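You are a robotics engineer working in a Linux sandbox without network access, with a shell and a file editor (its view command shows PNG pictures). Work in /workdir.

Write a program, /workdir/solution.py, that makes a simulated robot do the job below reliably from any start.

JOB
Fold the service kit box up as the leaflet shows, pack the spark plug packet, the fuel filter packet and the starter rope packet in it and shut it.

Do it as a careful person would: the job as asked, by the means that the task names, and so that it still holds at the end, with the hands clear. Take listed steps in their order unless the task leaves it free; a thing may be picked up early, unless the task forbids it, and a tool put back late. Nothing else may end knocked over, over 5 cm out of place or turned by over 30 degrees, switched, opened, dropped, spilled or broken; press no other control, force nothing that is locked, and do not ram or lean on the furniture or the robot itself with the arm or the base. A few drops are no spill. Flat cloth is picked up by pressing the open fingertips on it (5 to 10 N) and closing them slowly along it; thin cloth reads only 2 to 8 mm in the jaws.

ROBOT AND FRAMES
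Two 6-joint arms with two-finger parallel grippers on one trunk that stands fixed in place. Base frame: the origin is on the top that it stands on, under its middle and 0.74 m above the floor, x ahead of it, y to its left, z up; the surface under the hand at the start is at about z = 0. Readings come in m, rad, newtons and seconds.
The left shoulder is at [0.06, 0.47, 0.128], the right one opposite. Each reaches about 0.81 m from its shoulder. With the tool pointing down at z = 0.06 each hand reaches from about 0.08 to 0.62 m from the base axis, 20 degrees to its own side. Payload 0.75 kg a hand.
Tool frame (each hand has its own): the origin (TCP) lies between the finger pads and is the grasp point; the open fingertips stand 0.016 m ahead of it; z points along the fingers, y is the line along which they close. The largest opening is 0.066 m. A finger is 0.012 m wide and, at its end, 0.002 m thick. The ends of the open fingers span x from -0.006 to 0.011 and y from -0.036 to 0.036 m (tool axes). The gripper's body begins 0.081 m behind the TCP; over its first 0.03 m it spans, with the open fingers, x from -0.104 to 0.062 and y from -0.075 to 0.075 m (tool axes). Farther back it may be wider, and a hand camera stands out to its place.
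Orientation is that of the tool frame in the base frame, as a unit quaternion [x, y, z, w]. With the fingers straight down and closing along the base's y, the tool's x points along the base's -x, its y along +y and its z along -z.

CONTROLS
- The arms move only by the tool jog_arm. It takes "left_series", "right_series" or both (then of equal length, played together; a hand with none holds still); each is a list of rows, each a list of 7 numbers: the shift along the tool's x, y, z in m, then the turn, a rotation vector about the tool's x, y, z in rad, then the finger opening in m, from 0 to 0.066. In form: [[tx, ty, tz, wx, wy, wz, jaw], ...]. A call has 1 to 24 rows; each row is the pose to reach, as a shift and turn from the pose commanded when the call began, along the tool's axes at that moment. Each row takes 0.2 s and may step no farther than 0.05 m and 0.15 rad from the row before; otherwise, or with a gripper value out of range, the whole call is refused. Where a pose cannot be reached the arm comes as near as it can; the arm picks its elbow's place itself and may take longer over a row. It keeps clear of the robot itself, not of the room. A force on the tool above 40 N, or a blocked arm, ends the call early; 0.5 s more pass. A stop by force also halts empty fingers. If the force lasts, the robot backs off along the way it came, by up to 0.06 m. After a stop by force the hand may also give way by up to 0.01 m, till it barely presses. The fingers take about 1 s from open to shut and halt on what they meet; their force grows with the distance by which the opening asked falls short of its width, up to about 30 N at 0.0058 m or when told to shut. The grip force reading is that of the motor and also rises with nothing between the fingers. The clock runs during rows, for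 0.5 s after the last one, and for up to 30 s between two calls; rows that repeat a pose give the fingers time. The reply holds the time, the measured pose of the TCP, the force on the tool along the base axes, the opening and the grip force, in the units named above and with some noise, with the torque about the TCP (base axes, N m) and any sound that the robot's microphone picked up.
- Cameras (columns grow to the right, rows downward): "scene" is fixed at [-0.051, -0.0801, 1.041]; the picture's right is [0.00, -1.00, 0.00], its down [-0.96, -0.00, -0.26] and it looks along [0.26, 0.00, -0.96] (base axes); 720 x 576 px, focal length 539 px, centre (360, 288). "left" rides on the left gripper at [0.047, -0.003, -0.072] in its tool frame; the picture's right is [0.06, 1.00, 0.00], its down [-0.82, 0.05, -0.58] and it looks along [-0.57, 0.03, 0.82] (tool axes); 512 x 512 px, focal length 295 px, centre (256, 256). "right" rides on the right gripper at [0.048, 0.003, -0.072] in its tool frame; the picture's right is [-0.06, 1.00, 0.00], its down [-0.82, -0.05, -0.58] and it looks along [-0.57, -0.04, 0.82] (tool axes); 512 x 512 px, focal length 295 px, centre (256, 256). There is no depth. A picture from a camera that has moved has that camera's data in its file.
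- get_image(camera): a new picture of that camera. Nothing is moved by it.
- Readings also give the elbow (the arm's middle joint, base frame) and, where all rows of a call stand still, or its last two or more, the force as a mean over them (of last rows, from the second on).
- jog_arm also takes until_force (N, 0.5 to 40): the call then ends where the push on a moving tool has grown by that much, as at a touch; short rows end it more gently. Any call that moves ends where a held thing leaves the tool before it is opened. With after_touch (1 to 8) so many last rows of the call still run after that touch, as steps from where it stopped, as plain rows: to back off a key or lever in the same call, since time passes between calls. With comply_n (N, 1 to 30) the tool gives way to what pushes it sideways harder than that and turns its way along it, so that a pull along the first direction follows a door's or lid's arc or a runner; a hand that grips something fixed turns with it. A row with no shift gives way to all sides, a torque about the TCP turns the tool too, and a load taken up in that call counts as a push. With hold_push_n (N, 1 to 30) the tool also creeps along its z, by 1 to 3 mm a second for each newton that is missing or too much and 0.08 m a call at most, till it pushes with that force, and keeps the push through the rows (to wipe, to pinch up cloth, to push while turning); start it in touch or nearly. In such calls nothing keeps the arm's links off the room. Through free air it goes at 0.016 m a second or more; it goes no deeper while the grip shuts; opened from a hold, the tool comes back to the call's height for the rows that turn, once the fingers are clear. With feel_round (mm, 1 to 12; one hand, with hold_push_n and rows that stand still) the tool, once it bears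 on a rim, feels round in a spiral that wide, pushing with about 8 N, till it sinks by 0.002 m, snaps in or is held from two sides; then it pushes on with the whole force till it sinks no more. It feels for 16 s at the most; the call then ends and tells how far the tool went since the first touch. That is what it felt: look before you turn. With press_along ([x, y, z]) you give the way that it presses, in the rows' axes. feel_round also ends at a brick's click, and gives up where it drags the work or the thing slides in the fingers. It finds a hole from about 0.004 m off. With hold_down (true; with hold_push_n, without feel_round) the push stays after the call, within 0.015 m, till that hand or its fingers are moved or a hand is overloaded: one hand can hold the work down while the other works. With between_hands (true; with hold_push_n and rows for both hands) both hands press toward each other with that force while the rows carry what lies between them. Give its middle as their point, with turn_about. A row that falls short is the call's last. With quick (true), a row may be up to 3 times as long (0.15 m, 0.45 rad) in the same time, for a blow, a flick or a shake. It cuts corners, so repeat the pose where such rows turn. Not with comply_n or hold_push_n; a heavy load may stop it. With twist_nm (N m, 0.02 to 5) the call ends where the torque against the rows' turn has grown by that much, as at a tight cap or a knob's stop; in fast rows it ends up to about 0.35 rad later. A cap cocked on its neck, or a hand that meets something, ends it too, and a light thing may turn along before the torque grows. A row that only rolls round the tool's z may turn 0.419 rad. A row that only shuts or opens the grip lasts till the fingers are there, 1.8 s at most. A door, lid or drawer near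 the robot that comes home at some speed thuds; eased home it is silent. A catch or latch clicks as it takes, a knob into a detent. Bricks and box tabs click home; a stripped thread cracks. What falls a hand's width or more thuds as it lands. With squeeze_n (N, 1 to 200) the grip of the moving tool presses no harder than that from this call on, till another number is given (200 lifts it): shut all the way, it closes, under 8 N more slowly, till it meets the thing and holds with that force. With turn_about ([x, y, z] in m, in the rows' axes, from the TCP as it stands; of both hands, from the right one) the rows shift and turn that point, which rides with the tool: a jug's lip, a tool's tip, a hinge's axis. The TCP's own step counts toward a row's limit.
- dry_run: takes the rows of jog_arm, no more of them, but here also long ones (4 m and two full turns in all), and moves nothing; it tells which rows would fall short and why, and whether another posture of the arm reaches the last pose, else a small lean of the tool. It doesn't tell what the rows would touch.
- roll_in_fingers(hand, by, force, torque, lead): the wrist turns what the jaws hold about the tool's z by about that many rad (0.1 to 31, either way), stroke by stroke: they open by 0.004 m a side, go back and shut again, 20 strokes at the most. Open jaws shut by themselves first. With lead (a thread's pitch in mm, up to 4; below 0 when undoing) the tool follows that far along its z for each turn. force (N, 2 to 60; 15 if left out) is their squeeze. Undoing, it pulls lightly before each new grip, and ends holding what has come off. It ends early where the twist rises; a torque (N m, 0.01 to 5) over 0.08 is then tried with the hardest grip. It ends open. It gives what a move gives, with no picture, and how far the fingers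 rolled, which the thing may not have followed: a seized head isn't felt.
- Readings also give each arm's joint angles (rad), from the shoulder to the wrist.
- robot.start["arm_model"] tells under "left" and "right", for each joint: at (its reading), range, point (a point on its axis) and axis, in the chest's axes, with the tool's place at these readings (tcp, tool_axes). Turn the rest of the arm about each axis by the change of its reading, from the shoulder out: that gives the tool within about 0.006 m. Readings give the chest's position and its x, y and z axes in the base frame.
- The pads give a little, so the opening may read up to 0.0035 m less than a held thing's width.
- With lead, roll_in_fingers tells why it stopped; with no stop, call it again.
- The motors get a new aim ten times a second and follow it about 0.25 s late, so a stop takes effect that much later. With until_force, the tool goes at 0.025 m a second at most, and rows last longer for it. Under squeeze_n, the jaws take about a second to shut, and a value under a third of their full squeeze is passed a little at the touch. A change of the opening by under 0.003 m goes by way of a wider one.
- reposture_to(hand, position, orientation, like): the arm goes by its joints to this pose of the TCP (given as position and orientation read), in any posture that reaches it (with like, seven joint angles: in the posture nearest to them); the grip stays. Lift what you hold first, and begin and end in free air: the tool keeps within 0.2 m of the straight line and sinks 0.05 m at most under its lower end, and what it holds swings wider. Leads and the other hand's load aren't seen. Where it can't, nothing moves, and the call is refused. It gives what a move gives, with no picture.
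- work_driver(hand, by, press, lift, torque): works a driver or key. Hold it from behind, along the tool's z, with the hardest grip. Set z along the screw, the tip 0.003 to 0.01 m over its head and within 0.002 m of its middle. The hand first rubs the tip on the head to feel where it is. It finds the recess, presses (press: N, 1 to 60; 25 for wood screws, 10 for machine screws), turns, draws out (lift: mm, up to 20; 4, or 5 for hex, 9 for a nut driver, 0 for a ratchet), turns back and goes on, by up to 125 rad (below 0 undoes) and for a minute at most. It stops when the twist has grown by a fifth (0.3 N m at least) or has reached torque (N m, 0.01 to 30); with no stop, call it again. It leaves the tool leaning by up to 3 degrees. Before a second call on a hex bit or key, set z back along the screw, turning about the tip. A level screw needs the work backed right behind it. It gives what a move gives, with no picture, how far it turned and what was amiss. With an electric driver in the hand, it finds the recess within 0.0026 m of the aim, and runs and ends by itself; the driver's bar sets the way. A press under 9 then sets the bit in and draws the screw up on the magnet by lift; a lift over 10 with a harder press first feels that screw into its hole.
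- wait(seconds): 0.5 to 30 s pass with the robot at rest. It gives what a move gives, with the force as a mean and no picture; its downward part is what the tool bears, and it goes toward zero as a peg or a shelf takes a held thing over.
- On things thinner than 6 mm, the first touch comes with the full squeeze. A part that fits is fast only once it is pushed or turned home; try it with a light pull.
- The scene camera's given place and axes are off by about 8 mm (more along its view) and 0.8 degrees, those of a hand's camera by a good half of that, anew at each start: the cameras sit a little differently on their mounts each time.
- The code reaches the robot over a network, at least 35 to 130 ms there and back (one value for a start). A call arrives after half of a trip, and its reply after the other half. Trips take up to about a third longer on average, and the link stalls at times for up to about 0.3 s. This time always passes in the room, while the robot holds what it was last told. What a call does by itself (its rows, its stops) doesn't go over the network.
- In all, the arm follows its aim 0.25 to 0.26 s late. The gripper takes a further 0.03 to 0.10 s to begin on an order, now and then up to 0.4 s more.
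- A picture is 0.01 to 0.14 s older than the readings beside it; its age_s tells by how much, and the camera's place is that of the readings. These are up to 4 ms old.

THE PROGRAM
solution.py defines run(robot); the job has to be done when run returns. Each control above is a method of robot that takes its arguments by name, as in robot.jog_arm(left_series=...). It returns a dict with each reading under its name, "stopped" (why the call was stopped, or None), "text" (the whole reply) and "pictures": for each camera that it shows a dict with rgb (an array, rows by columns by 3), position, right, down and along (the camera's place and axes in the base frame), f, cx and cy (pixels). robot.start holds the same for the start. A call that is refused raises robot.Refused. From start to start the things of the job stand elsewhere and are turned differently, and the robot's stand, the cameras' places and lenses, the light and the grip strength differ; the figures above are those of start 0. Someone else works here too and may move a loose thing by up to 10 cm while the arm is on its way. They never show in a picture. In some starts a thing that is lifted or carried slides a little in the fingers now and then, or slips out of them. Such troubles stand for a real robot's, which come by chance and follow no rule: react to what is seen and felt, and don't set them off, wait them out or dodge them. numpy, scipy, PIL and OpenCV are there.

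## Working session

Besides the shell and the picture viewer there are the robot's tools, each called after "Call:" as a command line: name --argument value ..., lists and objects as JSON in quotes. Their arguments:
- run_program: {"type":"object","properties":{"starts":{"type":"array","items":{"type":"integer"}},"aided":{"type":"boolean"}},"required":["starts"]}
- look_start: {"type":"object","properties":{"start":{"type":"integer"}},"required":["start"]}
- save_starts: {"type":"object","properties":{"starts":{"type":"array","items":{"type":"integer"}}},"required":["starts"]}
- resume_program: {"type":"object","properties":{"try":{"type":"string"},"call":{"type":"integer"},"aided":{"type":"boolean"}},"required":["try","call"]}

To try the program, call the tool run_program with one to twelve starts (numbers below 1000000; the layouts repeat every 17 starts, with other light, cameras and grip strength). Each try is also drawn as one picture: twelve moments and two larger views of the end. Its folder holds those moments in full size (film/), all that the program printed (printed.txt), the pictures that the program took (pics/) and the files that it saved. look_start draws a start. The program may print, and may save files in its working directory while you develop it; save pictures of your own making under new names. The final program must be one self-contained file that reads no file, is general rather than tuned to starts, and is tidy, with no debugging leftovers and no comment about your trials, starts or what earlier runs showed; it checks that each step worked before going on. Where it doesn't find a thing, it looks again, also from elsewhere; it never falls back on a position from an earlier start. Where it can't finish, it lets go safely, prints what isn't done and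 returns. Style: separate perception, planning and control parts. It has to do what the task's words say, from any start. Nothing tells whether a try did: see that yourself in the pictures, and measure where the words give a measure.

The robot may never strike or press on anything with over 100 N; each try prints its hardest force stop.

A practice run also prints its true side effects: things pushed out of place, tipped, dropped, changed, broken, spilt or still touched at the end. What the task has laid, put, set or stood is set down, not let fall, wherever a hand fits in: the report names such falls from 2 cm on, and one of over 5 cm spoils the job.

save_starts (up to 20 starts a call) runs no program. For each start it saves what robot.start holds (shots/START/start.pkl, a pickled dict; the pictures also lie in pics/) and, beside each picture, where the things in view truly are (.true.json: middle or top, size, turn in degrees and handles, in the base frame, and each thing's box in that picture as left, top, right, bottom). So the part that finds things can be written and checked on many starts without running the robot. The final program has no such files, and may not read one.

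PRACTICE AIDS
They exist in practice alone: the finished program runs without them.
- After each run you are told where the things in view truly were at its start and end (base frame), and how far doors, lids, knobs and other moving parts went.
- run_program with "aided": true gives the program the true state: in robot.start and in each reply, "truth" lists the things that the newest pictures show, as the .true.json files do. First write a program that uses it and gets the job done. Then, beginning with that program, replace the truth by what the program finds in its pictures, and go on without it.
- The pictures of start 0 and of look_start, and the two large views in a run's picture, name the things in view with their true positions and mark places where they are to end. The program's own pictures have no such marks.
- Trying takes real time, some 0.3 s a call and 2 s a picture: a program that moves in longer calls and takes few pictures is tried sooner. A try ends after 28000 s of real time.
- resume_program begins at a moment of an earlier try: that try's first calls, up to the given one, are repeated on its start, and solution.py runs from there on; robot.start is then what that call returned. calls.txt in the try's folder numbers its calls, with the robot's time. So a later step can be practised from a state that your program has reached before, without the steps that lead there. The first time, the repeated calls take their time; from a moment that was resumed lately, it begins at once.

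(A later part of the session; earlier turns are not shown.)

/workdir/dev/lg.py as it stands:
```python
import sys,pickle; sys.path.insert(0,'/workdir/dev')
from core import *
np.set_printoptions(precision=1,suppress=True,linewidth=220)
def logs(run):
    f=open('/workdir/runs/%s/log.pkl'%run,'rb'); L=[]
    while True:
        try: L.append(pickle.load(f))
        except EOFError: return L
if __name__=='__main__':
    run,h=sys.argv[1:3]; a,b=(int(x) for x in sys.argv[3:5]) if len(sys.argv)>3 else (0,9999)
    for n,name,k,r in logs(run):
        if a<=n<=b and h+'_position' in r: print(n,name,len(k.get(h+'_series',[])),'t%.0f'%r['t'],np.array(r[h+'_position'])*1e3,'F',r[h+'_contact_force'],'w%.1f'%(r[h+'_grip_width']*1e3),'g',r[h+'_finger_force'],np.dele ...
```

```bash
cd /workdir/dev; for p in 203:731 205:633 210:604 212:683 213:618 214:633 218:589 219:657 215:679 215:706 216:637; do s=${p%:*}; n=${p#*:}; echo "== $p"; python an.py 097_start$s $n $((n+9)) | cut -c1-200 | grep '|' ; done; cat ../src/40_planner.py | sed -n 1,260p
```

```text
== 203:731
733 l24 [-87. -58.  51.] F[  1.  -2. -23.] | r24 [ 24. -64. 133.][ 25.  -2. 111.] F[-12.  -9.  -4.] box[ 5. -7. -6.]  lid59 LBE96 BW76  
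734 l2 [-87. -58.  51.] F[  0.  -1. -23.] | r2 [ 23. -67. 131.][ 24.  -5. 109.] F[-11.  -8.  -3.] box[ 5. -7. -6.]    
735 l8 [-87. -58.  51.] F[  0.  -5. -24.] | r8 [ 24. -31.  98.][ 25.  -4. 107.] F[-9. -8. -1.] box[ 5. -7. -6.]  flap122 LW90 RBE91  
736 l10 [-87. -58.  51.] F[ -0.   2. -23.] | r10 [ 23. -44.  66.][ 23. -21.  80.] F[ 9. 16. -3.] box[ 5. -7. -6.]  flap131 lid73 RS92 BW85 RBE89  
737 l2 [-87. -58.  51.] F[  0.   2. -23.] | r2 [ 23. -43.  59.][ 23. -21.  73.] F[ 1.  3. -5.] box[ 4. -6. -6.]  flap136 lid77  
== 205:633
635 l21 [-25.  -3. 108.][-25. -65. 131.] F[-1. -3. -9.] | r21 [ 86. -57.  50.] F[  1.  -5. -23.] box[ -2. -11.   5.]  lid60 LS91 LBE98  
636 l10 [-26.  -7. 106.][-26. -33.  96.] F[11. -5. -1.] | r10 [ 86. -58.  50.] F[  1.  -4. -23.] box[ -2. -10.   5.]  flap119 LBE92  
637 l10 [-25. -23.  76.][-25. -47.  61.] F[-11.  11.  -1.] | r10 [ 86. -58.  50.] F[ -0.  -2. -23.] box[-2. -9.  5.]  flap127 lid77 LBE89  
== 210:604
606 l24 [ 36. -62. 132.][ 23.   0. 114.] F[ 4. -2. -7.] | r24 [-84. -56.  50.] F[ -0.  -3. -22.] box[ 4. -2. -1.]  lid60 LBE89  
607 l3 [ 36. -67. 128.][ 24.  -5. 110.] F[ 4. -2. -7.] | r3 [-84. -56.  50.] F[  2.  -2. -23.] box[ 4. -2. -2.]    
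608 l9 [ 19. -38. 101.][ 24. -10. 109.] F[-15.  -2.  -2.] | r9 [-84. -56.  50.] F[ -0.  -3. -22.] box[ 3. -2. -1.]  flap94 lid62  
609 l10 [ 18. -50.  70.][ 25. -28.  82.] F[14. 10. -3.] | r10 [-84. -56.  50.] F[ -0.  -2. -22.] box[ 3. -1. -1.]  LW88 lid77 RW89  
610 l2 [ 20. -50.  61.][ 28. -27.  73.] F[ 5.  5. -7.] | r2 [-84. -56.  50.] F[ -0.  -1. -22.] box[ 2.  1. -0.]  lid81  
== 212:683
685 l21 [-22.  -2. 110.][-22. -64. 132.] F[ 0. -2. -9.] | r21 [ 86. -57.  51.] F[  2.  -1. -27.] box[ -7. -11.   5.]  lid60 BW78  
686 l11 [-24.  -4. 106.][-24. -34.  96.] F[16. -5.  1.] | r11 [ 87. -57.  51.] F[  1.  -7. -28.] box[ -7. -11.   5.]  flap113  
687 l10 [-23. -23.  76.][-23. -44.  62.] F[-19.  13.  -2.] | r10 [ 86. -57.  51.] F[  0.  -6. -27.] box[ -6. -10.   5.]  flap129 lid77 BW85  
== 213:618
620 l21 [  2.  -7. 105.][  2. -69. 128.] F[ -1. -10.   0.] | r21 [-87. -57.  50.] F[ -2.  -0. -21.] box[ 0. -3. -1.]  flap49 lid56 LBE89 BW87  
621 l8 [  2.  -6. 105.][  2. -31.  96.] F[ -2. -10.  -1.] | r8 [-87. -57.  50.] F[ -4.  -4. -20.] box[ 0. -3. -1.]  flap104 lid62 BW81  
622 l10 [  2. -24.  75.][  2. -44.  62.] F[ 1. 12.  1.] | r10 [-87. -57.  50.] F[ -1.  -1. -21.] box[-3.  2.  3.]  flap93 LW88 lid80 RW89  
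== 214:633
635 l21 [ -1.  -4. 107.][ -7. -66. 128.] F[-2. -1. -5.] | r21 [ 85. -57.  50.] F[  0.  -2. -25.] box[-9. -5.  1.]  lid58 BW84  
636 l8 [ -1.  -7. 109.][  2. -34. 100.] F[12. -4. -2.] | r8 [ 85. -57.  51.] F[ -0.  -4. -27.] box[-8. -4.  1.]  flap98 lid63 BW82  
637 l10 [ -2. -26.  75.][  3. -48.  62.] F[-11.  14.  -1.] | r10 [ 85. -57.  50.] F[  1.  -4. -26.] box[-7. -3.  0.]  flap96 RW88 lid80 LW88  
== 218:589
591 l21 [-23.  -3. 110.][-23. -65. 133.] F[ -3.  -1. -11.] | r21 [ 84. -58.  51.] F[ -1.  -6. -25.] box[ 2. -3.  1.]  lid61 LW93 RBE93 BW79  
592 l8 [-25.  -5. 107.][-25. -32.  98.] F[10. -7. -1.] | r8 [ 84. -58.  51.] F[ -1.  -7. -25.] box[ 2. -3.  1.]  flap104 RBE89  
593 l10 [-25. -24.  78.][-25. -46.  63.] F[-12.  16.  -2.] | r10 [ 84. -58.  51.] F[ -0.  -2. -23.] box[ 3. -2. -0.]  lid77 LW91 BW85  
594 l2 [-26. -23.  73.][-26. -46.  59.] F[-3.  7. -7.] | r2 [ 83. -58.  51.] F[ -0.  -3. -23.] box[ 3. -1. -0.]  lid79  
== 219:657
659 l21 [ -0. -67. 129.][ -0.  -5. 106.] F[  6. -10.  -0.] | r21 [ 86. -58.  50.] F[  5.  16. -20.] box[-1.  1. -0.]  lid57 BW85  
660 l8 [ -2. -28.  98.][ -2.  -3. 107.] F[ 4. -6. -3.] | r8 [ 86. -58.  50.] F[  0.  -0. -22.] box[-1.  1. -0.]  flap110 lid61 BW80  
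661 l10 [ -2. -46.  60.][ -2. -21.  77.] F[-5. 13.  0.] | r10 [ 86. -58.  50.] F[  4.   8. -21.] box[ 0.  1. -0.]  flap103 lid78 RW89 LW89 BW86  
== 215:679
681 l21 [-25.  -7. 106.][-32. -69. 127.] F[-2. -0. -8.] | r21 [ 86. -58.  51.] F[  2.   1. -21.] box[4. 0. 0.]  flap50  
682 l11 [-25.  -6. 106.][-22. -33.  97.] F[ 6. -6. -0.] | r11 [ 87. -57.  51.] F[  1.  -2. -23.] box[4. 0. 0.]  flap99 lid63 BW81  
683 l10 [-25. -22.  84.][-20. -46.  70.] F[ -3.  11. -11.] | r10 [ 87. -57.  51.] F[  2.  -2. -20.] box[ 6.  3. -3.]  flap86 lid76 LW88 BW85  
684 l2 [-24. -21.  84.][-20. -45.  69.] F[  4.   4. -26.] | r2 [ 87. -57.  51.] F[  2.  -3. -20.] box[ 7.  4. -3.]  WT93 IW86  
685 l2 [-24. -21.  83.][-20. -45.  69.] F[  5.   1. -26.] | r2 [ 87. -57.  51.] F[  1.  -2. -21.] box[ 7.  4. -3.]    
686 l2 [-24. -21.  83.][-20. -45.  69.] F[  1.   5. -31.] | r2 [ 87. -57.  51.] F[  2.  -3. -21.] box[ 7.  4. -3.]    
== 215:706
708 l20 [-24.  -7. 107.][-31. -69. 128.] F[-2. -1. -7.] | r20 [ 87. -57.  51.] F[  3.  -2. -21.] box[ 4. -1.  0.]  flap55  
709 l8 [-25.  -7. 105.][-22. -33.  97.] F[ 9. -7. -1.] | r8 [ 87. -57.  51.] F[  3.  -3. -21.] box[ 6.  2. -2.]  flap95  
710 l10 [-24. -23.  81.][-19. -46.  67.] F[-6. 11. -7.] | r10 [ 87. -57.  51.] F[  1.  -1. -22.] box[10.  7. -5.]  flap73 lid78 BW86  
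711 l2 [-24. -24.  76.][-19. -48.  61.] F[-3.  7. -8.] | r2 [ 87. -57.  51.] F[  2.  -1. -22.] box[10.  7. -5.]  flap65 lid81  
== 216:637
639 l24 [-23.   4. 116.][-23. -58. 139.] F[14. -7.  2.] | r24 [ 86. -59.  51.] F[  1.   4. -23.] box[ 5. -1.  0.]  lid58 RBE89  
640 l3 [-24.  -5. 108.][-24. -67. 131.] F[-5. -0. -8.] | r3 [ 86. -59.  51.] F[  1.   4. -22.] box[ 5. -1.  0.]  lid62  
641 l8 [-25.  -6. 108.][-25. -35.  98.] F[14. -8.  0.] | r8 [ 86. -59.  51.] F[ -2.  -7. -24.] box[4. 0. 0.]  flap96  
642 l10 [-25. -20.  85.][-26. -46.  69.] F[-18.  17.  -1.] | r10 [ 85. -58.  51.] F[ 0.  7. -0.] box[ 8.  8. -5.]  flap70 RW88 lid77 in row 8 (left hand): the held t 
643 l3 [-24. -21.  88.][-23. -44.  74.] F[-17.  17.  -1.] | r3 [ 86. -59.  51.] F[  2.   5. -18.] box[ 9. 10. -6.]  flap66 lid75  
644 l2 [-24. -20.  85.][-23. -43.  71.] F[ 1.  1. -4.] | r2 [ 86. -59.  51.] F[  2.   4. -18.] box[ 9. 10. -6.]  flap68  
645 l2 [-24. -21.  82.][-23. -44.  68.] F[-3.  6. -7.] | r2 [ 86. -59.  51.] F[  1.   3. -17.] box[10. 10. -6.]  lid77  
646 l2 [-25. -22.  77.][-25. -45.  63.] F[ 8. -5. -1.] | r2 [ 86. -59.  51.] F[  3.   3. -18.] box[10. 10. -6.]  lid80  
# ======================================================================================
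# Planning: who does a stroke from where, and how the arms and the carton get there
# ======================================================================================


class Room:
    """What stands on the table besides the carton."""

    # upright cylinders (x, y, radius, height): the foot of the robot's mast, and each arm's column and foot plate
    MAST_FOOT = [(0, 0, 0.048, 0.04), (0, 0, 0.036, 0.11)]
    BASES = [(0.06, y, r, h) for y in (-0.47, 0.47) for r, h in ((0.075, 0.17), (0.115, 0.025))]

    def __init__(self):
        self.leaflet, self.trinkets, self.packets = None, [], {}

    def clearance(self, balls, bases=True):
        """Least gap between each group of balls (..., n, 4) and all that must stay untouched."""
        x, y, z, radius = np.moveaxis(balls, -1, 0)
        gaps = np.hypot(x + 0.34 * np.clip(z - 0.1, 0, 0.47), y) - np.where(z > 0.6, 0.12, 0.032)      # the mast leans back and bears a head
        for cx, cy, r, height in self.MAST_FOOT + self.BASES * bases + [(*place, 0.025, 0.025) for place in self.trinkets]:
            gaps = np.minimum(gaps, np.maximum(np.hypot(x - cx, y - cy) - r, z - height))
        for packet in self.packets.values():
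            beyond = np.abs(transform(inverse(table_pose(*packet.place)), balls[..., :3])) - np.array(packet.size) * [0.5, 0.5, 1]
            gaps = np.minimum(gaps, beyond.max(-1))
        if self.leaflet is None:
            return (gaps - radius).min(-1)
        (width, depth, height), local = LEAFLET, transform(inverse(table_pose(*self.leaflet)), balls[..., :3])
        face = np.maximum((z * LEAFLET_LEAN - (local[..., 1] + depth / 2) * height) / np.hypot(LEAFLET_LEAN, height),
                          np.maximum(z - height, local[..., 1] - depth / 2))
        end = np.abs(local[..., 0]) - width / 2
        gaps = np.minimum(gaps, np.where((face > 0) & (end > 0), np.hypot(face, end), np.maximum(face, end)))
        return (gaps - radius).min(-1)


Keys = namedtuple("Keys", "poses jaws forces stages")


def key_poses(legs, last):
    """A few waypoints that stand for a whole stroke, each with the number of the carton's shape at that moment."""
    keys = []
    for name, leg in legs.items():
        if name == "back":      # retraces the work
            continue
        stages = np.linspace(*{"work": (0, last - 1), "hover": (0, 0), "reach": (0, 0)}.get(name, (last, last)), len(leg))
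        for point, stage in zip(leg, stages):
            move = point.pose - keys[-1][0] if keys else np.ones((4, 4))
            if (point is leg[-1] or np.linalg.norm(move[:3, 3]) > 0.028 or np.abs(move[:3, :3]).max() > 0.45
                    or np.linalg.norm(point.force - keys[-1][2]) > 7):
                keys.append((*point, round(stage)))
    return Keys(*(np.array(column) for column in zip(*keys)))


def as_commanded(balls, forces):
    """A working gripper's balls (keys, n, 4), and the same about as they lie towards the holding one in the
    commanded poses, which is where the robot checks them."""
    shift = forces * [0.0018, 0.0018, 0.0008] + 0.025 * EZ
    return np.concatenate([balls, balls + lifted(shift, 0.0)[:, None]]).reshape(-1, 4)


def gap_between_arms(hand, joints, jaws, forces, holder):
    """Least gap between a working arm and the holding arm with the joint angles holder, as they are and as commanded."""
    other = OTHER[hand]
    gaps = [gap_between(arm_balls(hand, joints, jaws), arm_balls(other, holder, 0.0)).min() + 0.005]
    for q, jaw, force in zip(joints, jaws, forces):
        gaps.append(gap_between(arm_balls(hand, q + joint_yield(hand, q, force), jaw),
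                                arm_balls(other, holder + joint_yield(other, holder, bracing(force)), 0.0)))
    return min(gaps) - 0.005


Stance = namedtuple("Stance", "score hand stroke hold posture")
HOVER = 0.04


class Choices:
    """A step's strokes and holds, rated as far as that does not depend on where the carton lies.
    Ratings are 1 with all the wanted margins and 0 where something touches or a joint is at its limit."""

    def __init__(self, step, failures=()):
        """failures are the hands and postures with which the step has been tried in vain."""
        self.step, self.failures = step, failures
        shapes = [carton_balls(shape) for shape in step.shapes]
        card = np.vstack(shapes[:-1])
        card = card[np.unique(np.round(card[:, :3] / 0.006), axis=0, return_index=True)[1]]
        bystanders = carton_balls(step.shapes[0], set(PANELS) - step.touched)
        self.keys = [key_poses(stroke.legs, len(shapes) - 1) for stroke in step.strokes]
        swept = [gripper_balls(keys.poses, keys.jaws) for keys in self.keys]
        self.stroke_costs = np.array([stroke.cost for stroke in step.strokes], float)
        self.stroke_ratings = np.array([min(self.off_table(path).min(), gap_between(path[:, ABOVE_TIPS], bystanders).min() + 0.004,
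                                            *(gap_between(balls[ABOVE_FINGERS], shapes[stage]) for balls, stage in zip(path, keys.stages)))
                                        for path, keys in zip(swept, self.keys)]) / 0.008
        if not step.holds:
            return
        holds, costs, margins = (np.array(column) for column in zip(*step.holds))
        balls = gripper_balls(holds, np.zeros(len(holds)))
        ratings = np.minimum(self.off_table(balls), gap_between(balls[:, ABOVE_TIPS], card) - margins) / 0.008
        keep = ratings >= min(0.3, ratings.max())
        self.holds, self.hold_costs, self.hold_ratings = holds[keep], costs[keep], ratings[keep]
        self.pair_ratings = np.array([np.minimum(gap_between(balls[keep], as_commanded(path, keys.forces)) / 0.02,
                                                 self._steadiness(keys)) for path, keys in zip(swept, self.keys)])

    def _steadiness(self, keys):
        """Rating of each hold by the moment with which the stroke would spin the carton about it."""
        levers = (keys.poses @ np.r_[TIP, 1])[:, None, :3] - (self.holds @ np.r_[TIP, 1])[:, :3]
        return (0.95 - np.abs(np.cross(levers, keys.forces[:, None])[..., 2]).max(0)) / 0.55

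    def posture(self, hand, number, cartons):
        """The joint angles halfway through a stroke."""
        poses = self.keys[number].poses
        return solve_joints(hand, cartons @ poses[len(poses) // 2])

    def costs(self, hand, cartons):
        """By carton pose and stroke; what is like a failure costs more."""
        costs = np.tile(self.stroke_costs, (len(cartons), 1))
        for failed in (posture for who, posture in self.failures if who == hand):
            away = np.stack([self.posture(hand, k, cartons) - failed for k in range(len(self.keys))], 1)
            costs += 0.2 * np.exp(-away ** 2 @ [3, 5, 5, 1, 1, 0.05])
        return costs

    @staticmethod
    def off_table(balls):
        return (balls[..., ABOVE_FINGERS, 2] - balls[..., ABOVE_FINGERS, 3]).min(-1) - CARD


class Planner:
    PARKED = {hand: tool_at([0.25, 0.47 * s, 0.19], tool_axes(-EZ, EY)) for hand, s in (("left", 1), ("right", -1))}
    GRID = np.arange(0.06, 0.421, 0.02), np.arange(-0.32, 0.141, 0.02), np.arange(-180, 180, 10) * DEG
    JOINT_STEP = np.array([0.07, 0.07, 0.08, 0.11, 0.11, 0.13])
    VIEWS = [pointing_down(bearing, lean, roll) for lean, bearings in ((0, (0, 30, 60)), (20, range(0, 360, 60)), (36, range(0, 360, 45)),
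                                                                       (50, range(0, 360, 30))) for bearing in bearings for roll in range(4)]

    def __init__(self, room, estimator):
        self.room, self.estimator = room, estimator
        self.places = np.stack(np.meshgrid(*self.GRID, indexing="ij"), -1).reshape(-1, 3)

    def reach(self, hand, poses, jaws, forces=None):
        """Rating of each path of tool poses (..., n, 4, 4) by joint limits, by the forces to exert and by the room."""
        q = solve_joints(hand, poses)
        ratings = joint_margin(q - self.estimator.offsets(hand)).min(-1) / 0.2
        if q.shape[-2] > 1:
            ratings[np.abs(np.diff(q, axis=-2)).max((-1, -2)) > 2.5] = -1
        # with the elbow nearly straight or nearly shut, the joints' friction reads as so much force that little is left to work with
        ratings = np.minimum(ratings, np.interp(q[..., 2] - ELBOW_SET, np.array([10, 55, 125, 155]) * DEG, [0, 1, 1, 0]).min(-1))
        good = ratings > 0
        if good.any() and forces is not None and forces.any():
            ratings[good] = np.minimum(ratings[good], (40 - push_reading(hand, q[good], forces[good]).max(-1)) / 10)
        if good.any():
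            balls = arm_balls(hand, q[good], np.broadcast_to(jaws, q.shape[:-1])[good])
            ratings[good] = np.minimum(ratings[good], self.room.clearance(balls).min(-1) / 0.02)
        return np.minimum(ratings, 1)

    def _scores(self, choices, cartons, hand):
        """Scores by carton pose, stroke and hold, with this hand doing the stroke."""
        strokes = np.stack([self.reach(hand, cartons[:, None] @ keys.poses, keys.jaws, keys.forces @ np.swapaxes(cartons[:, :3, :3], 1, 2))
                            if rating > 0 else -np.ones(len(cartons)) for keys, rating in zip(choices.keys, choices.stroke_ratings)], 1)
        strokes = np.minimum(strokes, choices.stroke_ratings)
        if not choices.step.holds:
            return (strokes - choices.costs(hand, cartons))[..., None]
        holds, useful = -np.ones((len(cartons), len(choices.holds))), strokes.max(1) > 0
        holds[useful] = self.reach(OTHER[hand], (cartons[useful, None] @ choices.holds)[:, :, None], 0.0)
        ratings = np.minimum(np.minimum(strokes[:, :, None], choices.pair_ratings), np.minimum(holds, choices.hold_ratings)[:, None])
        return ratings - choices.costs(hand, cartons)[..., None] - choices.hold_costs

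    def survey(self, choices, places):
        """The best score of a step at each of these places of the carton, before the arms are checked against each other."""
        if not len(places):
            return np.zeros(0)
        parts = np.array_split(table_pose(*places.T), 1 + len(places) // 25)
        return np.concatenate([np.max([self._scores(choices, part, hand).max((1, 2)) for hand in HANDS], 0) for part in parts])

    def stance(self, choices, carton, held=None):
        """The best hand, stroke and hold for a step; held is the hand and hold already in place, which is liked."""
        best, card = Stance(-1, None, None, None, None), carton_balls(choices.step.shapes[0], table=carton)
        for hand in HANDS:
            scores = self._scores(choices, carton[None], hand)[0]
            if choices.step.holds and held and held[0] == OTHER[hand]:
                scores[:, np.abs(choices.holds - held[1]).max((1, 2)) < 1e-6] += 0.1
            for index in np.argsort(-scores, axis=None)[:200]:
                i, j = np.unravel_index(index, scores.shape)
                if scores[i, j] <= max(best.score, 0):
                    break
                (poses, jaws, forces, _), hold = choices.keys[i], choices.holds[j] if choices.step.holds else None
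                holder = solve_joints(OTHER[hand], self.PARKED[OTHER[hand]] if hold is None else carton @ hold)
                gap = gap_between_arms(hand, solve_joints(hand, carton @ poses), jaws, forces @ carton[:3, :3].T, holder)
                score = min(scores[i, j], gap / 0.02)
                if score > max(best.score, 0) and self._way_in(hand, carton @ poses[0], np.vstack([arm_balls(OTHER[hand], holder, 0.0), card])):
                    best = Stance(score, hand, choices.step.strokes[i], hold, choices.posture(hand, i, carton))
        return best

    def _way_in(self, hand, T, obstacles):
        ends = solve_joints(hand, np.array([self.PARKED[hand], T]))
        return self.transit(hand, *ends, [JAW_OPEN], obstacles, patience=0) is not None

    # ---- sliding the carton ----

    def carton_clearance(self, angles, places):
        """Gap between the carton and the room at each place; flat card may lie under an arm's foot plate."""
        rim = carton_rim(angles)
        rim = rim[np.unique(np.round(rim / [0.03, 0.03, 1]), axis=0, return_index=True)[1]]
        standing, gaps = rim[:, 2] > 2 * CARD, []
        for part in np.array_split(table_pose(*places.T), 1 + len(places) // 1000):
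            balls = balls_of(rim @ np.swapaxes(part[:, :3, :3], 1, 2) + part[:, None, :3, 3], 0.006)
            gap = self.room.clearance(balls, bases=False)
            gaps.append(np.minimum(gap, self.room.clearance(balls[:, standing])) if standing.any() else gap)
        return np.concatenate(gaps)

    @staticmethod
    def effort(move):
        return np.linalg.norm(move * [1, 1, 0.2], axis=-1)

    def slides(self, angles, start):
        """Cost of sliding the carton from start to each of self.places, their clearances, and each one's predecessor."""
        shape, gaps = tuple(len(axis) for axis in self.GRID), self.carton_clearance(angles, self.places)
        toll = 1 + np.clip((0.03 - gaps) / 0.015, 0, None) ** 2 + 300 * (gaps < -0.008)
        index, spacing = np.arange(len(gaps)).reshape(shape), np.array([axis[1] - axis[0] for axis in self.GRID])
        padded, links = np.pad(np.pad(index, [(0, 0), (0, 0), (1, 1)], "wrap"), [(1, 1), (1, 1), (0, 0)], constant_values=-1), []
        for move in itertools.product((-1, 0, 1), repeat=3):
            neighbour = padded[tuple(slice(1 + d, 1 + d + n) for d, n in zip(move, shape))]
            a, b = index[neighbour >= 0], neighbour[neighbour >= 0]
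            links.append((self.effort(spacing * move) * (toll[a] + toll[b]) / 2, a, b))
        away = self.effort(self.moves(start, self.places))
        near = np.argsort(away)[:10]
        links.append(((away[near] + 1e-4) * toll[near], np.full(len(near), len(gaps)), near))
        costs, a, b = (np.concatenate(part) for part in zip(*links))
        costs, before = csgraph.dijkstra(csr_matrix((costs, (a, b)), (len(gaps) + 1,) * 2), indices=len(gaps), return_predecessors=True)
        return costs[:-1], gaps, before[:-1]

    @staticmethod
    def moves(start, places):
        moves = places - start
        moves[..., 2] = wrap(moves[..., 2])
        return moves

    def route(self, angles, start, goal):
        """Places in small steps along which the carton slides from start to the place numbered goal."""
        before, chain = self.slides(angles, start)[2], [goal]
        while before[chain[-1]] < len(before):
            chain.append(before[chain[-1]])
        chain = np.vstack([start, self.places[chain[::-1]]])
        chain[:, 2] = np.unwrap(chain[:, 2])
        gaps, route, i = self.carton_clearance(angles, chain), [chain[:1]], 0
        while i < len(chain) - 1:
            for j in range(len(chain) - 1, i, -1):
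                line = np.linspace(chain[i], chain[j], 2 + int(self.effort(chain[j] - chain[i]) / 0.012))[1:]
                if j == i + 1 or self.carton_clearance(angles, line).min() > min(gaps[i:j + 1].min() - 0.002, 0.025):
                    break
            route.append(line)
            i = j
        return np.vstack(route)

    def best_place(self, angles, start, groups, shunned, enough):
        """The place from which the most of the coming work can be done. groups yields the tasks in the order in which
        they are due, each task a list of Choices; gives the place's number, or None if none allows a task of the first group."""
        costs, gaps, _ = self.slides(angles, start)
        usable = (gaps > 0.008) & (costs < 8)
        for place in shunned:
            usable &= self.effort(self.moves(place, self.places)) > 0.035
        candidates = np.flatnonzero(usable)
        draw = np.random.default_rng(len(shunned)).random(len(candidates))
        candidates = candidates[np.argsort(draw * (0.5 + costs[candidates]))[:420]]
        values = -0.9 * np.sqrt(costs[candidates]) + np.minimum(gaps[candidates], 0.04) * 10
```

```bash
cd /workdir/dev; cat tl.py; for d in ../runs/094_start*; do r=$(basename $d); echo "== $r"; grep -E "SHUT lid" $d/say.txt | cut -c1-120; n=$(grep -m1 -oE "SHUT lid @[0-9]+" $d/say.txt | grep -oE "[0-9]+"); [ -n "$n" ] && python an.py $r $n $((n+7)) | grep '|' | sed -E 's/F\[[^]]*\]//g' | cut -c1-170; done
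```

```text
from d import *
import time
np.set_printoptions(precision=2)
def load(run,n):
    st=pickle.load(open('/workdir/runs/%s/snap%d.pkl'%(run,n),'rb'))
    E=Estimator(); E.__dict__.update(st['E']); R=Room(); R.__dict__.update(st['room']); return E,R,Planner(R,E)
def share(Pn,step,label=''):
    t=time.time(); ch=Choices(step); gaps=Pn.carton_clearance(step.shapes[0],Pn.places); pl=Pn.places[gaps>.008]; pl=pl[np.random.default_rng(0).permutation(len(pl))[:500]]
    sc=Pn.survey(ch,pl); best=np.argsort(-sc)[:6]
    print(label,step.kind,step.panel,'share %.2f %.2f'%((sc>.4).mean(),(sc>.7).mean()),[round(float(Pn.stance(ch,table_pose(*pl[k])).score),2) for k in best],'%.0fs'%(time.time()-t),flush=True)
    return ch,pl,sc
if __name__=='__main__':
    E,R,Pn=load('065_start6',415); A=E.angles
    for name,ang in (('left wing',{**A,'left wing':0}),('left side',FLAT),('inner wall',{**A,'front wall':0,'wall top':0,'inner wall':0,'left wing':0,'right wing':0})):
        share(Pn,lift_step(ang,name))
    share(Pn,raise_step(A,'back wall'))
    B={**A,'back wall':36*DEG}; st=flap_step(B,'flap'); ch=share(Pn,st)[0]; print(ch.stroke_ratings[:30])
    for k in range(3): share(Pn,st._replace(strokes=st.strokes[10*k:10*k+10]),'lead%d'%k)
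    share(Pn,shut_step({**B,'flap':50*DEG},'lid'))
== 094_start102
527 t1275 c99 SHUT lid @511 r 0.59/0.03 (4) -> BW89 lid93 flap87 e[1. 0. 0.]
513 l24 [-84. -58.  51.]  | r24 [ 25. -20. 157.][ 25.  42. 134.]  box[ 2. -1.  0.]  lid13 LBE90 BW90  
514 l8 [-84. -58.  51.]  | r8 [ 25. -67. 128.][ 25.  -5. 106.]  box[ 3. -2. -1.]  lid50 FW90  
515 l8 [-84. -58.  51.]  | r8 [ 26. -29.  97.][ 26.  -3. 106.]  box[ 3. -2. -1.]  flap112 lid62  
516 l10 [-83. -58.  51.]  | r10 [ 25. -42.  62.][ 25. -21.  76.]  box[ 2. -1.  0.]  flap114 lid78 LW90 RW90  
== 094_start104
611 t1393 c123 SHUT lid @589 r 0.54/0.03 (5) -> BW86 lid94 flap86 e[ 1. -2. -0.]
591 l24 [-85. -59.  50.]  | r24 [ 25. -21. 158.][ 25.  41. 135.]  box[-0. -6. -2.]  lid10 BW90  
592 l8 [-85. -59.  50.]  | r8 [ 24. -69. 130.][ 24.  -7. 107.]  box[ 1. -7. -3.]  lid48  
593 l8 [-86. -58.  50.]  | r8 [ 25. -32.  96.][ 25.  -5. 106.]  box[ 2. -8. -3.]  flap112 lid61  
594 l10 [-86. -58.  50.]  | r10 [ 24. -47.  63.][ 24. -24.  78.]  box[ 2. -8. -3.]  lid76 RW92 BW85  
595 l2 [-86. -58.  50.]  | r2 [ 25. -48.  58.][ 25. -24.  73.]  box[ 1. -7. -3.]  flap114 lid78  
== 094_start106
581 t1384 c124 SHUT lid @556 l 0.54/0.03 (6) -> BW89 lid91 flap90(86) e[ 2. -1. -1.]
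558 l24 [-26.  42. 135.][-25. -20. 157.]  | r24 [ 85. -57.  51.]  box[-3. -1.  1.]  lid11 RBE90 BW90  
559 l8 [-24.  -3. 107.][-24. -66. 129.]  | r8 [ 86. -56.  51.]  box[-3. -2.  2.]  lid48  
560 l8 [-26.  -5. 109.][-26. -32. 100.]  | r8 [ 86. -56.  51.]  box[-3. -2.  2.]  flap103 lid61  
561 l10 [-26. -23.  80.][-26. -48.  64.]  | r10 [ 86. -56.  51.]  box[-2.  1.  1.]  flap94 lid76 RW89 LW89 BW85 in row 10 (left hand): the held  
562 l1 [-25. -22.  80.][-25. -46.  64.]  | r1 [ 86. -57.  51.]  box[-1.  3. -0.]    
563 l2 [-25. -22.  78.][-25. -44.  64.]  | r2 [ 86. -57.  51.]  box[ 0.  5. -1.]    
== 094_start107
733 t1709 c155 SHUT lid @712 l 0.56/0.03 (4) -> WT79(87) IW101(92) BW44 lid42 flap61 e[ 0. -0.  1.]
758 t1768 c162 SHUT lid @743 l 0.54/0.10 (4) -> WT80(88) IW99(91) BW85(88) lid91 flap88 e[-1. -2.  0.]
714 l24 [-26.  40. 134.][-26. -21. 157.]  | r24 [ 86. -57.  51.]  box[-2. -1.  1.]  lid13 BW90  
715 l8 [-27.  -4. 106.][-27. -66. 128.]  | r8 [ 86. -57.  51.]  box[-4. -4.  2.]  lid48  
716 l8 [-26.  -4. 107.][-26. -30.  97.]  | r8 [ 86. -58.  51.]  box[-4. -4.  2.]  flap113 lid61 BW80  
717 l10 [-26. -17.  86.][-26. -43.  70.]  | r10 [ 86. -57.  52.]  box[-2. -1.  1.]  flap105 lid72 BW84 in row 8 (left hand): the held t 
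718 l3 [-26. -18.  88.][-26. -42.  73.]  | r3 [ 86. -58.  51.]  box[-0.  9. -3.]  flap80 lid74  
719 l2 [-26. -19.  84.][-26. -43.  70.]  | r2 [ 86. -58.  51.]  box[-0.  9. -3.]    
== 094_start108
504 t1178 c104 SHUT lid @485 l 0.53/0.03 (4) -> BW86 lid93 flap86 e[ 3.  1. -0.]
487 l24 [ 25. -25. 156.][ 26.  37. 133.]  | r24 [-86. -57.  50.]  box[ 1. -1. -0.]  lid14 LBE90 BW90  
488 l8 [ 25. -68. 129.][ 25.  -6. 107.]  | r8 [-86. -56.  51.]  box[ 2. -2. -1.]  lid48  
489 l8 [ 27. -33.  98.][ 27.  -6. 107.]  | r8 [-86. -56.  51.]  box[ 2. -3. -1.]  flap105 lid61  
490 l10 [ 27. -48.  63.][ 27. -23.  79.]  | r10 [-86. -56.  51.]  box[ 2. -2. -1.]  flap107 lid76 RW88  
491 l2 [ 27. -46.  58.][ 27. -23.  73.]  | r2 [-86. -55.  51.]  box[1. 1. 1.]  flap102 lid79  
== 094_start109
615 t1486 c132 SHUT lid @600 r 0.59/0.03 (3) -> WT84(90) IW96(90) BW87 lid90(94) flap89(86) LS90 RFE84(~90) e[-3.  3.  0
602 l24 [-85. -57.  50.]  | r24 [ 26. -22. 157.][ 26.  40. 135.]  box[ 1.  4. -1.]  lid13 FW90 LBE90 BW90  
603 l8 [-85. -57.  50.]  | r8 [ 25. -66. 129.][ 25.  -4. 106.]  box[ 1.  3. -2.]  lid49  
604 l8 [-85. -57.  50.]  | r8 [ 26. -29.  99.][ 26.  -3. 108.]  box[ 1.  3. -2.]  flap107 lid61  
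605 l10 [-85. -57.  50.]  | r10 [ 26. -44.  62.][ 26. -21.  77.]  box[ 1.  3. -2.]  lid77 RW89  
== 094_start111
== 094_start117
526 t1292 c107 SHUT lid @511 r 0.57/0.03 (3) -> IW89 BW89 lid93 flap88(85) LFE84(~90) e[ 2. -1.  1.]
513 l24 [-85. -55.  51.]  | r24 [ 25. -20. 156.][ 25.  42. 133.]  box[ 0. -1. -1.]  lid12 FW90 LBE90 BW90 RBE90  
514 l8 [-85. -55.  51.]  | r8 [ 25. -65. 128.][ 25.  -3. 106.]  box[ 1. -2. -2.]  lid48  
515 l8 [-85. -56.  51.]  | r8 [ 25. -31.  96.][ 25.  -2. 107.]  box[ 1. -2. -2.]  flap106 lid61 BW80  
516 l10 [-85. -56.  51.]  | r10 [ 25. -42.  63.][ 25. -21.  76.]  box[ 0. -1. -1.]  flap116 lid78 LW90 BW86  
== 094_start118
585 t1373 c127 SHUT lid @569 l 0.56/0.03 (4) -> BW89 lid92 flap89(85) e[1. 5. 1.]
571 l24 [-24.  38. 134.][-23. -24. 156.]  | r24 [ 84. -57.  53.]  box[ 3. -4. -0.]  lid14 RBE90 BW90 LBE90  
572 l8 [-23.  -5. 106.][-23. -67. 128.]  | r8 [ 84. -57.  53.]  box[ 3. -4.  1.]  lid49  
573 l8 [-24.  -7. 107.][-24. -32.  98.]  | r8 [ 84. -57.  53.]  box[ 3. -4.  1.]  flap100 lid62 BW81  
574 l10 [-24. -26.  76.][-24. -48.  62.]  | r10 [ 84. -57.  53.]  box[ 4. -2. -0.]  flap93 lid79 RW89 LW88 BW86  
== 094_start25
656 t1558 c139 SHUT lid @634 l 0.59/0.03 (4) -> BW45 lid44 flap56 e[ 6. -1. -1.]
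679 t1605 c144 SHUT lid @665 l 0.54/0.12 (3) -> BW84(88) lid98(95) flap80(84) e[ 5. -2. -1.]
636 l24 [-25.  38. 134.][-25. -24. 157.]  | r24 [ 86. -57.  51.]  box[-3. -7.  2.]  lid13 RBE90 BW90 LBE90  
637 l8 [-24.  -7. 106.][-23. -69. 128.]  | r8 [ 86. -57.  51.]  box[-4. -7.  2.]  lid49  
638 l8 [-23.  -8. 108.][-23. -35.  98.]  | r8 [ 86. -57.  51.]  box[-4. -7.  2.]  flap100 lid62  
639 l10 [-23.  -7. 106.][-23. -34.  96.]  | r10 [ 86. -57.  51.]  box[-4. -7.  2.]  flap104 in row 1 (left hand): the held t 
640 l10 [-22. -24.  86.][-22. -49.  70.]  | r10 [ 85. -57.  52.]  box[-3. -3.  1.]  flap84 lid74 RW89 LW89 in row 10 (left hand): the held  
641 l1 [-22. -25.  85.][-21. -48.  71.]  | r1 [ 86. -57.  51.]  box[-3.  1.  0.]  flap74  
== 094_start28
696 t1686 c139 SHUT lid @671 l 0.54/0.03 (5) -> BW86 lid94 flap85 RFE86(~90) e[-3.  3.  0.]
673 l24 [-24.  31. 133.][-24. -31. 156.]  | r24 [ 85. -58.  51.]  box[ 4. -3.  2.]  lid16 RBE90 BW91  
674 l7 [-23.  -8. 104.][-23. -70. 127.]  | r7 [ 85. -58.  51.]  box[ 3. -4.  3.]  lid48  
675 l8 [-23.  -6. 103.][-23. -32.  93.]  | r8 [ 86. -58.  51.]  box[ 4. -4.  3.]  flap118 lid62  
676 l10 [-22. -19.  86.][-22. -43.  71.]  | r10 [ 86. -58.  52.]  box[ 4. -4.  3.]  flap116 lid71 in row 8 (left hand): the held t 
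677 l3 [-21. -23.  85.][-21. -45.  71.]  | r3 [ 86. -58.  51.]  box[ 4. -2.  2.]  flap108 lid73  
678 l2 [-21. -24.  79.][-21. -46.  65.]  | r2 [ 86. -58.  51.]  box[ 5. -2.  2.]  RW89 lid76 LW90  
== 094_start30
682 t1556 c141 SHUT lid @665 r 0.59/0.03 (4) -> WT91(94) IW88(85) BW89 lid93 flap88 e[8. 4. 1.]
667 l24 [-85. -57.  50.]  | r24 [ 24. -24. 157.][ 24.  38. 134.]  box[ 8. -2. -3.]  lid14 BW90  
668 l8 [-85. -57.  50.]  | r8 [ 24. -69. 129.][ 24.  -7. 106.]  box[ 9. -3. -3.]  lid49  
669 l8 [-85. -57.  50.]  | r8 [ 24. -32. 101.][ 24.  -8. 110.]  box[ 9. -3. -4.]  flap101 lid62  
670 l10 [-85. -57.  50.]  | r10 [ 24. -46.  65.][ 24. -26.  78.]  box[ 6.  1. -1.]  flap94 lid78 LW89 RW89 BW86  
671 l2 [-85. -57.  50.]  | r2 [ 24. -45.  59.][ 24. -23.  73.]  box[5. 3. 0.]  lid80  
```

```bash
cd /workdir; cp -r src src_097; grep -n -A6 -E "^def (is_ajar|lid_slope|rest_after|crease_moment|tucked)|^SPRUNG|LID_HINGE|^FLAP_HINGE" src/10_geometry.py | head -90; ls runs/097_start215 | head -30; cat dev/wrapper.py; cat solution.py
```

```text
264:EAR_HINGE, WING_HINGE, LID_HINGE, FLAP_HINGE = 0.0584, 0.092, 0.1085, 0.2216
265-
266-Panel = namedtuple("Panel", "parent hinge outward outline cut")
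267-
268-
269-def _panel(parent, hinge, outward, corners, creases, mirror=1):
270-    """corners run anticlockwise, in mm on the flat blank; creases numbers the sides that are not cut."""
--
293:        "lid": _panel("back wall", (0, LID_HINGE), (0, 1), _both_halves([(93, 108.5), (93, 222.5)]), range(4)),
294-        "flap": _panel("lid", (0, FLAP_HINGE), (0, 1), _both_halves([(87.5, 222.5), (75.9, 261.8)]), (3,)),
295-    }
296-    for name, s in (("left", -1), ("right", 1)):
297-        side = name + " side"
298-        panels[side] = _panel("floor", (HALF_WIDTH, 0), (1, 0),
299-                              [(96.5, -58.4), (143.9, -58.4), (143.9, 58.4), (96.5, 58.4)], (0, 2, 3), s)
--
365:def tucked(wall, slope):
366-    """The folds of a lid that slopes up by so much from level, with its flap's edge against the inner wall."""
367:    ridge = HALF_DEPTH + (LID_HINGE - HALF_DEPTH) * np.cos(wall) - (FLAP_HINGE - LID_HINGE) * np.cos(slope)
368-    return {"back wall": wall, "lid": np.pi - slope - wall, "flap": slope + np.arccos(np.clip((ridge + 0.0517) / 0.0402, -1, 1))}
369-
370-
371:def lid_slope(angles):
372-    return np.pi - angles["back wall"] - angles["lid"]
373-
374-
375:def is_ajar(angles):
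376-    """Whether the lid is so low that its flap must be caught in the carton or on the front wall."""
377-    return lid_slope(angles) < 30 * DEG
378-
379-
380:SPRUNG = {"back wall": 46 * DEG, "lid": 44 * DEG, "flap": 56 * DEG}      # a lid that has been pushed down but has not caught
381-
382-
383-def inside_outline(outline, points):
384-    """Which of the points (..., 2) lie in the polygon."""
385-    a, b = outline, np.roll(outline, -1, 0)
386-    x, y = points[..., 0, None], points[..., 1, None]
--
435:def rest_after(fold):
436-    return max(0.0, CREASE_SET * (fold - CREASE_RANGE))
437-
438-
439:def crease_moment(name, angle, rest):
440-    length, farthest = np.ptp(PANELS[name].outline @ HINGE_AXES[name][:2]), CREASE_RANGE + max(rest, 0) / CREASE_SET
441-    return CREASE_MOMENT * length * np.clip((angle - rest) / (farthest - rest), -1, 1)
442-
443-
444-# ---- other things --------------------------------------------------------------------
445-
c005_scene.jpg
c006_scene.jpg
c008_left.jpg
c010_left.jpg
c013_left.jpg
c015_left.jpg
c018_right.jpg
c021_right.jpg
c023_right.jpg
c025_right.jpg
c030_left.jpg
c032_left.jpg
c034_left.jpg
c036_left.jpg
c038_left.jpg
c046_left.jpg
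c049_left.jpg
c057_left.jpg
c059_left.jpg
c068_left.jpg
c071_left.jpg
c076_right.jpg
c082_right.jpg
c084_right.jpg
c087_right.jpg
c093_right.jpg
c096_right.jpg
c098_right.jpg
c104_right.jpg
c108_right.jpg
import sys; sys.path.insert(0,'/workdir/dev')
from d import *
def run(robot): go(robot)
import sys; sys.path.insert(0,'/workdir/dev')
from d import *
class Sab(D):
    def _shut(s,hand,legs):
        if s.tries[shut_step,'lid']>1: return D._shut(s,hand,legs)
        s.say('   SABOTAGE')
        wide=lambda leg:[p._replace(pose=p.pose@pose([0,(JAW_OPEN-p.jaw)/2*np.sign(-p.pose[1,1]),0]),jaw=JAW_OPEN) for p in leg]
        s.play(hand,legs['reach']); s.play(hand,legs['work'],onward=True)
        s.play(hand,wide(legs['tuck']+legs['enter']),.005,onward=True)
        s.let_go(); s._press_home(hand,{**legs,'home':wide(legs['home'])})
def run(robot): go(robot,cls=Sab)
```

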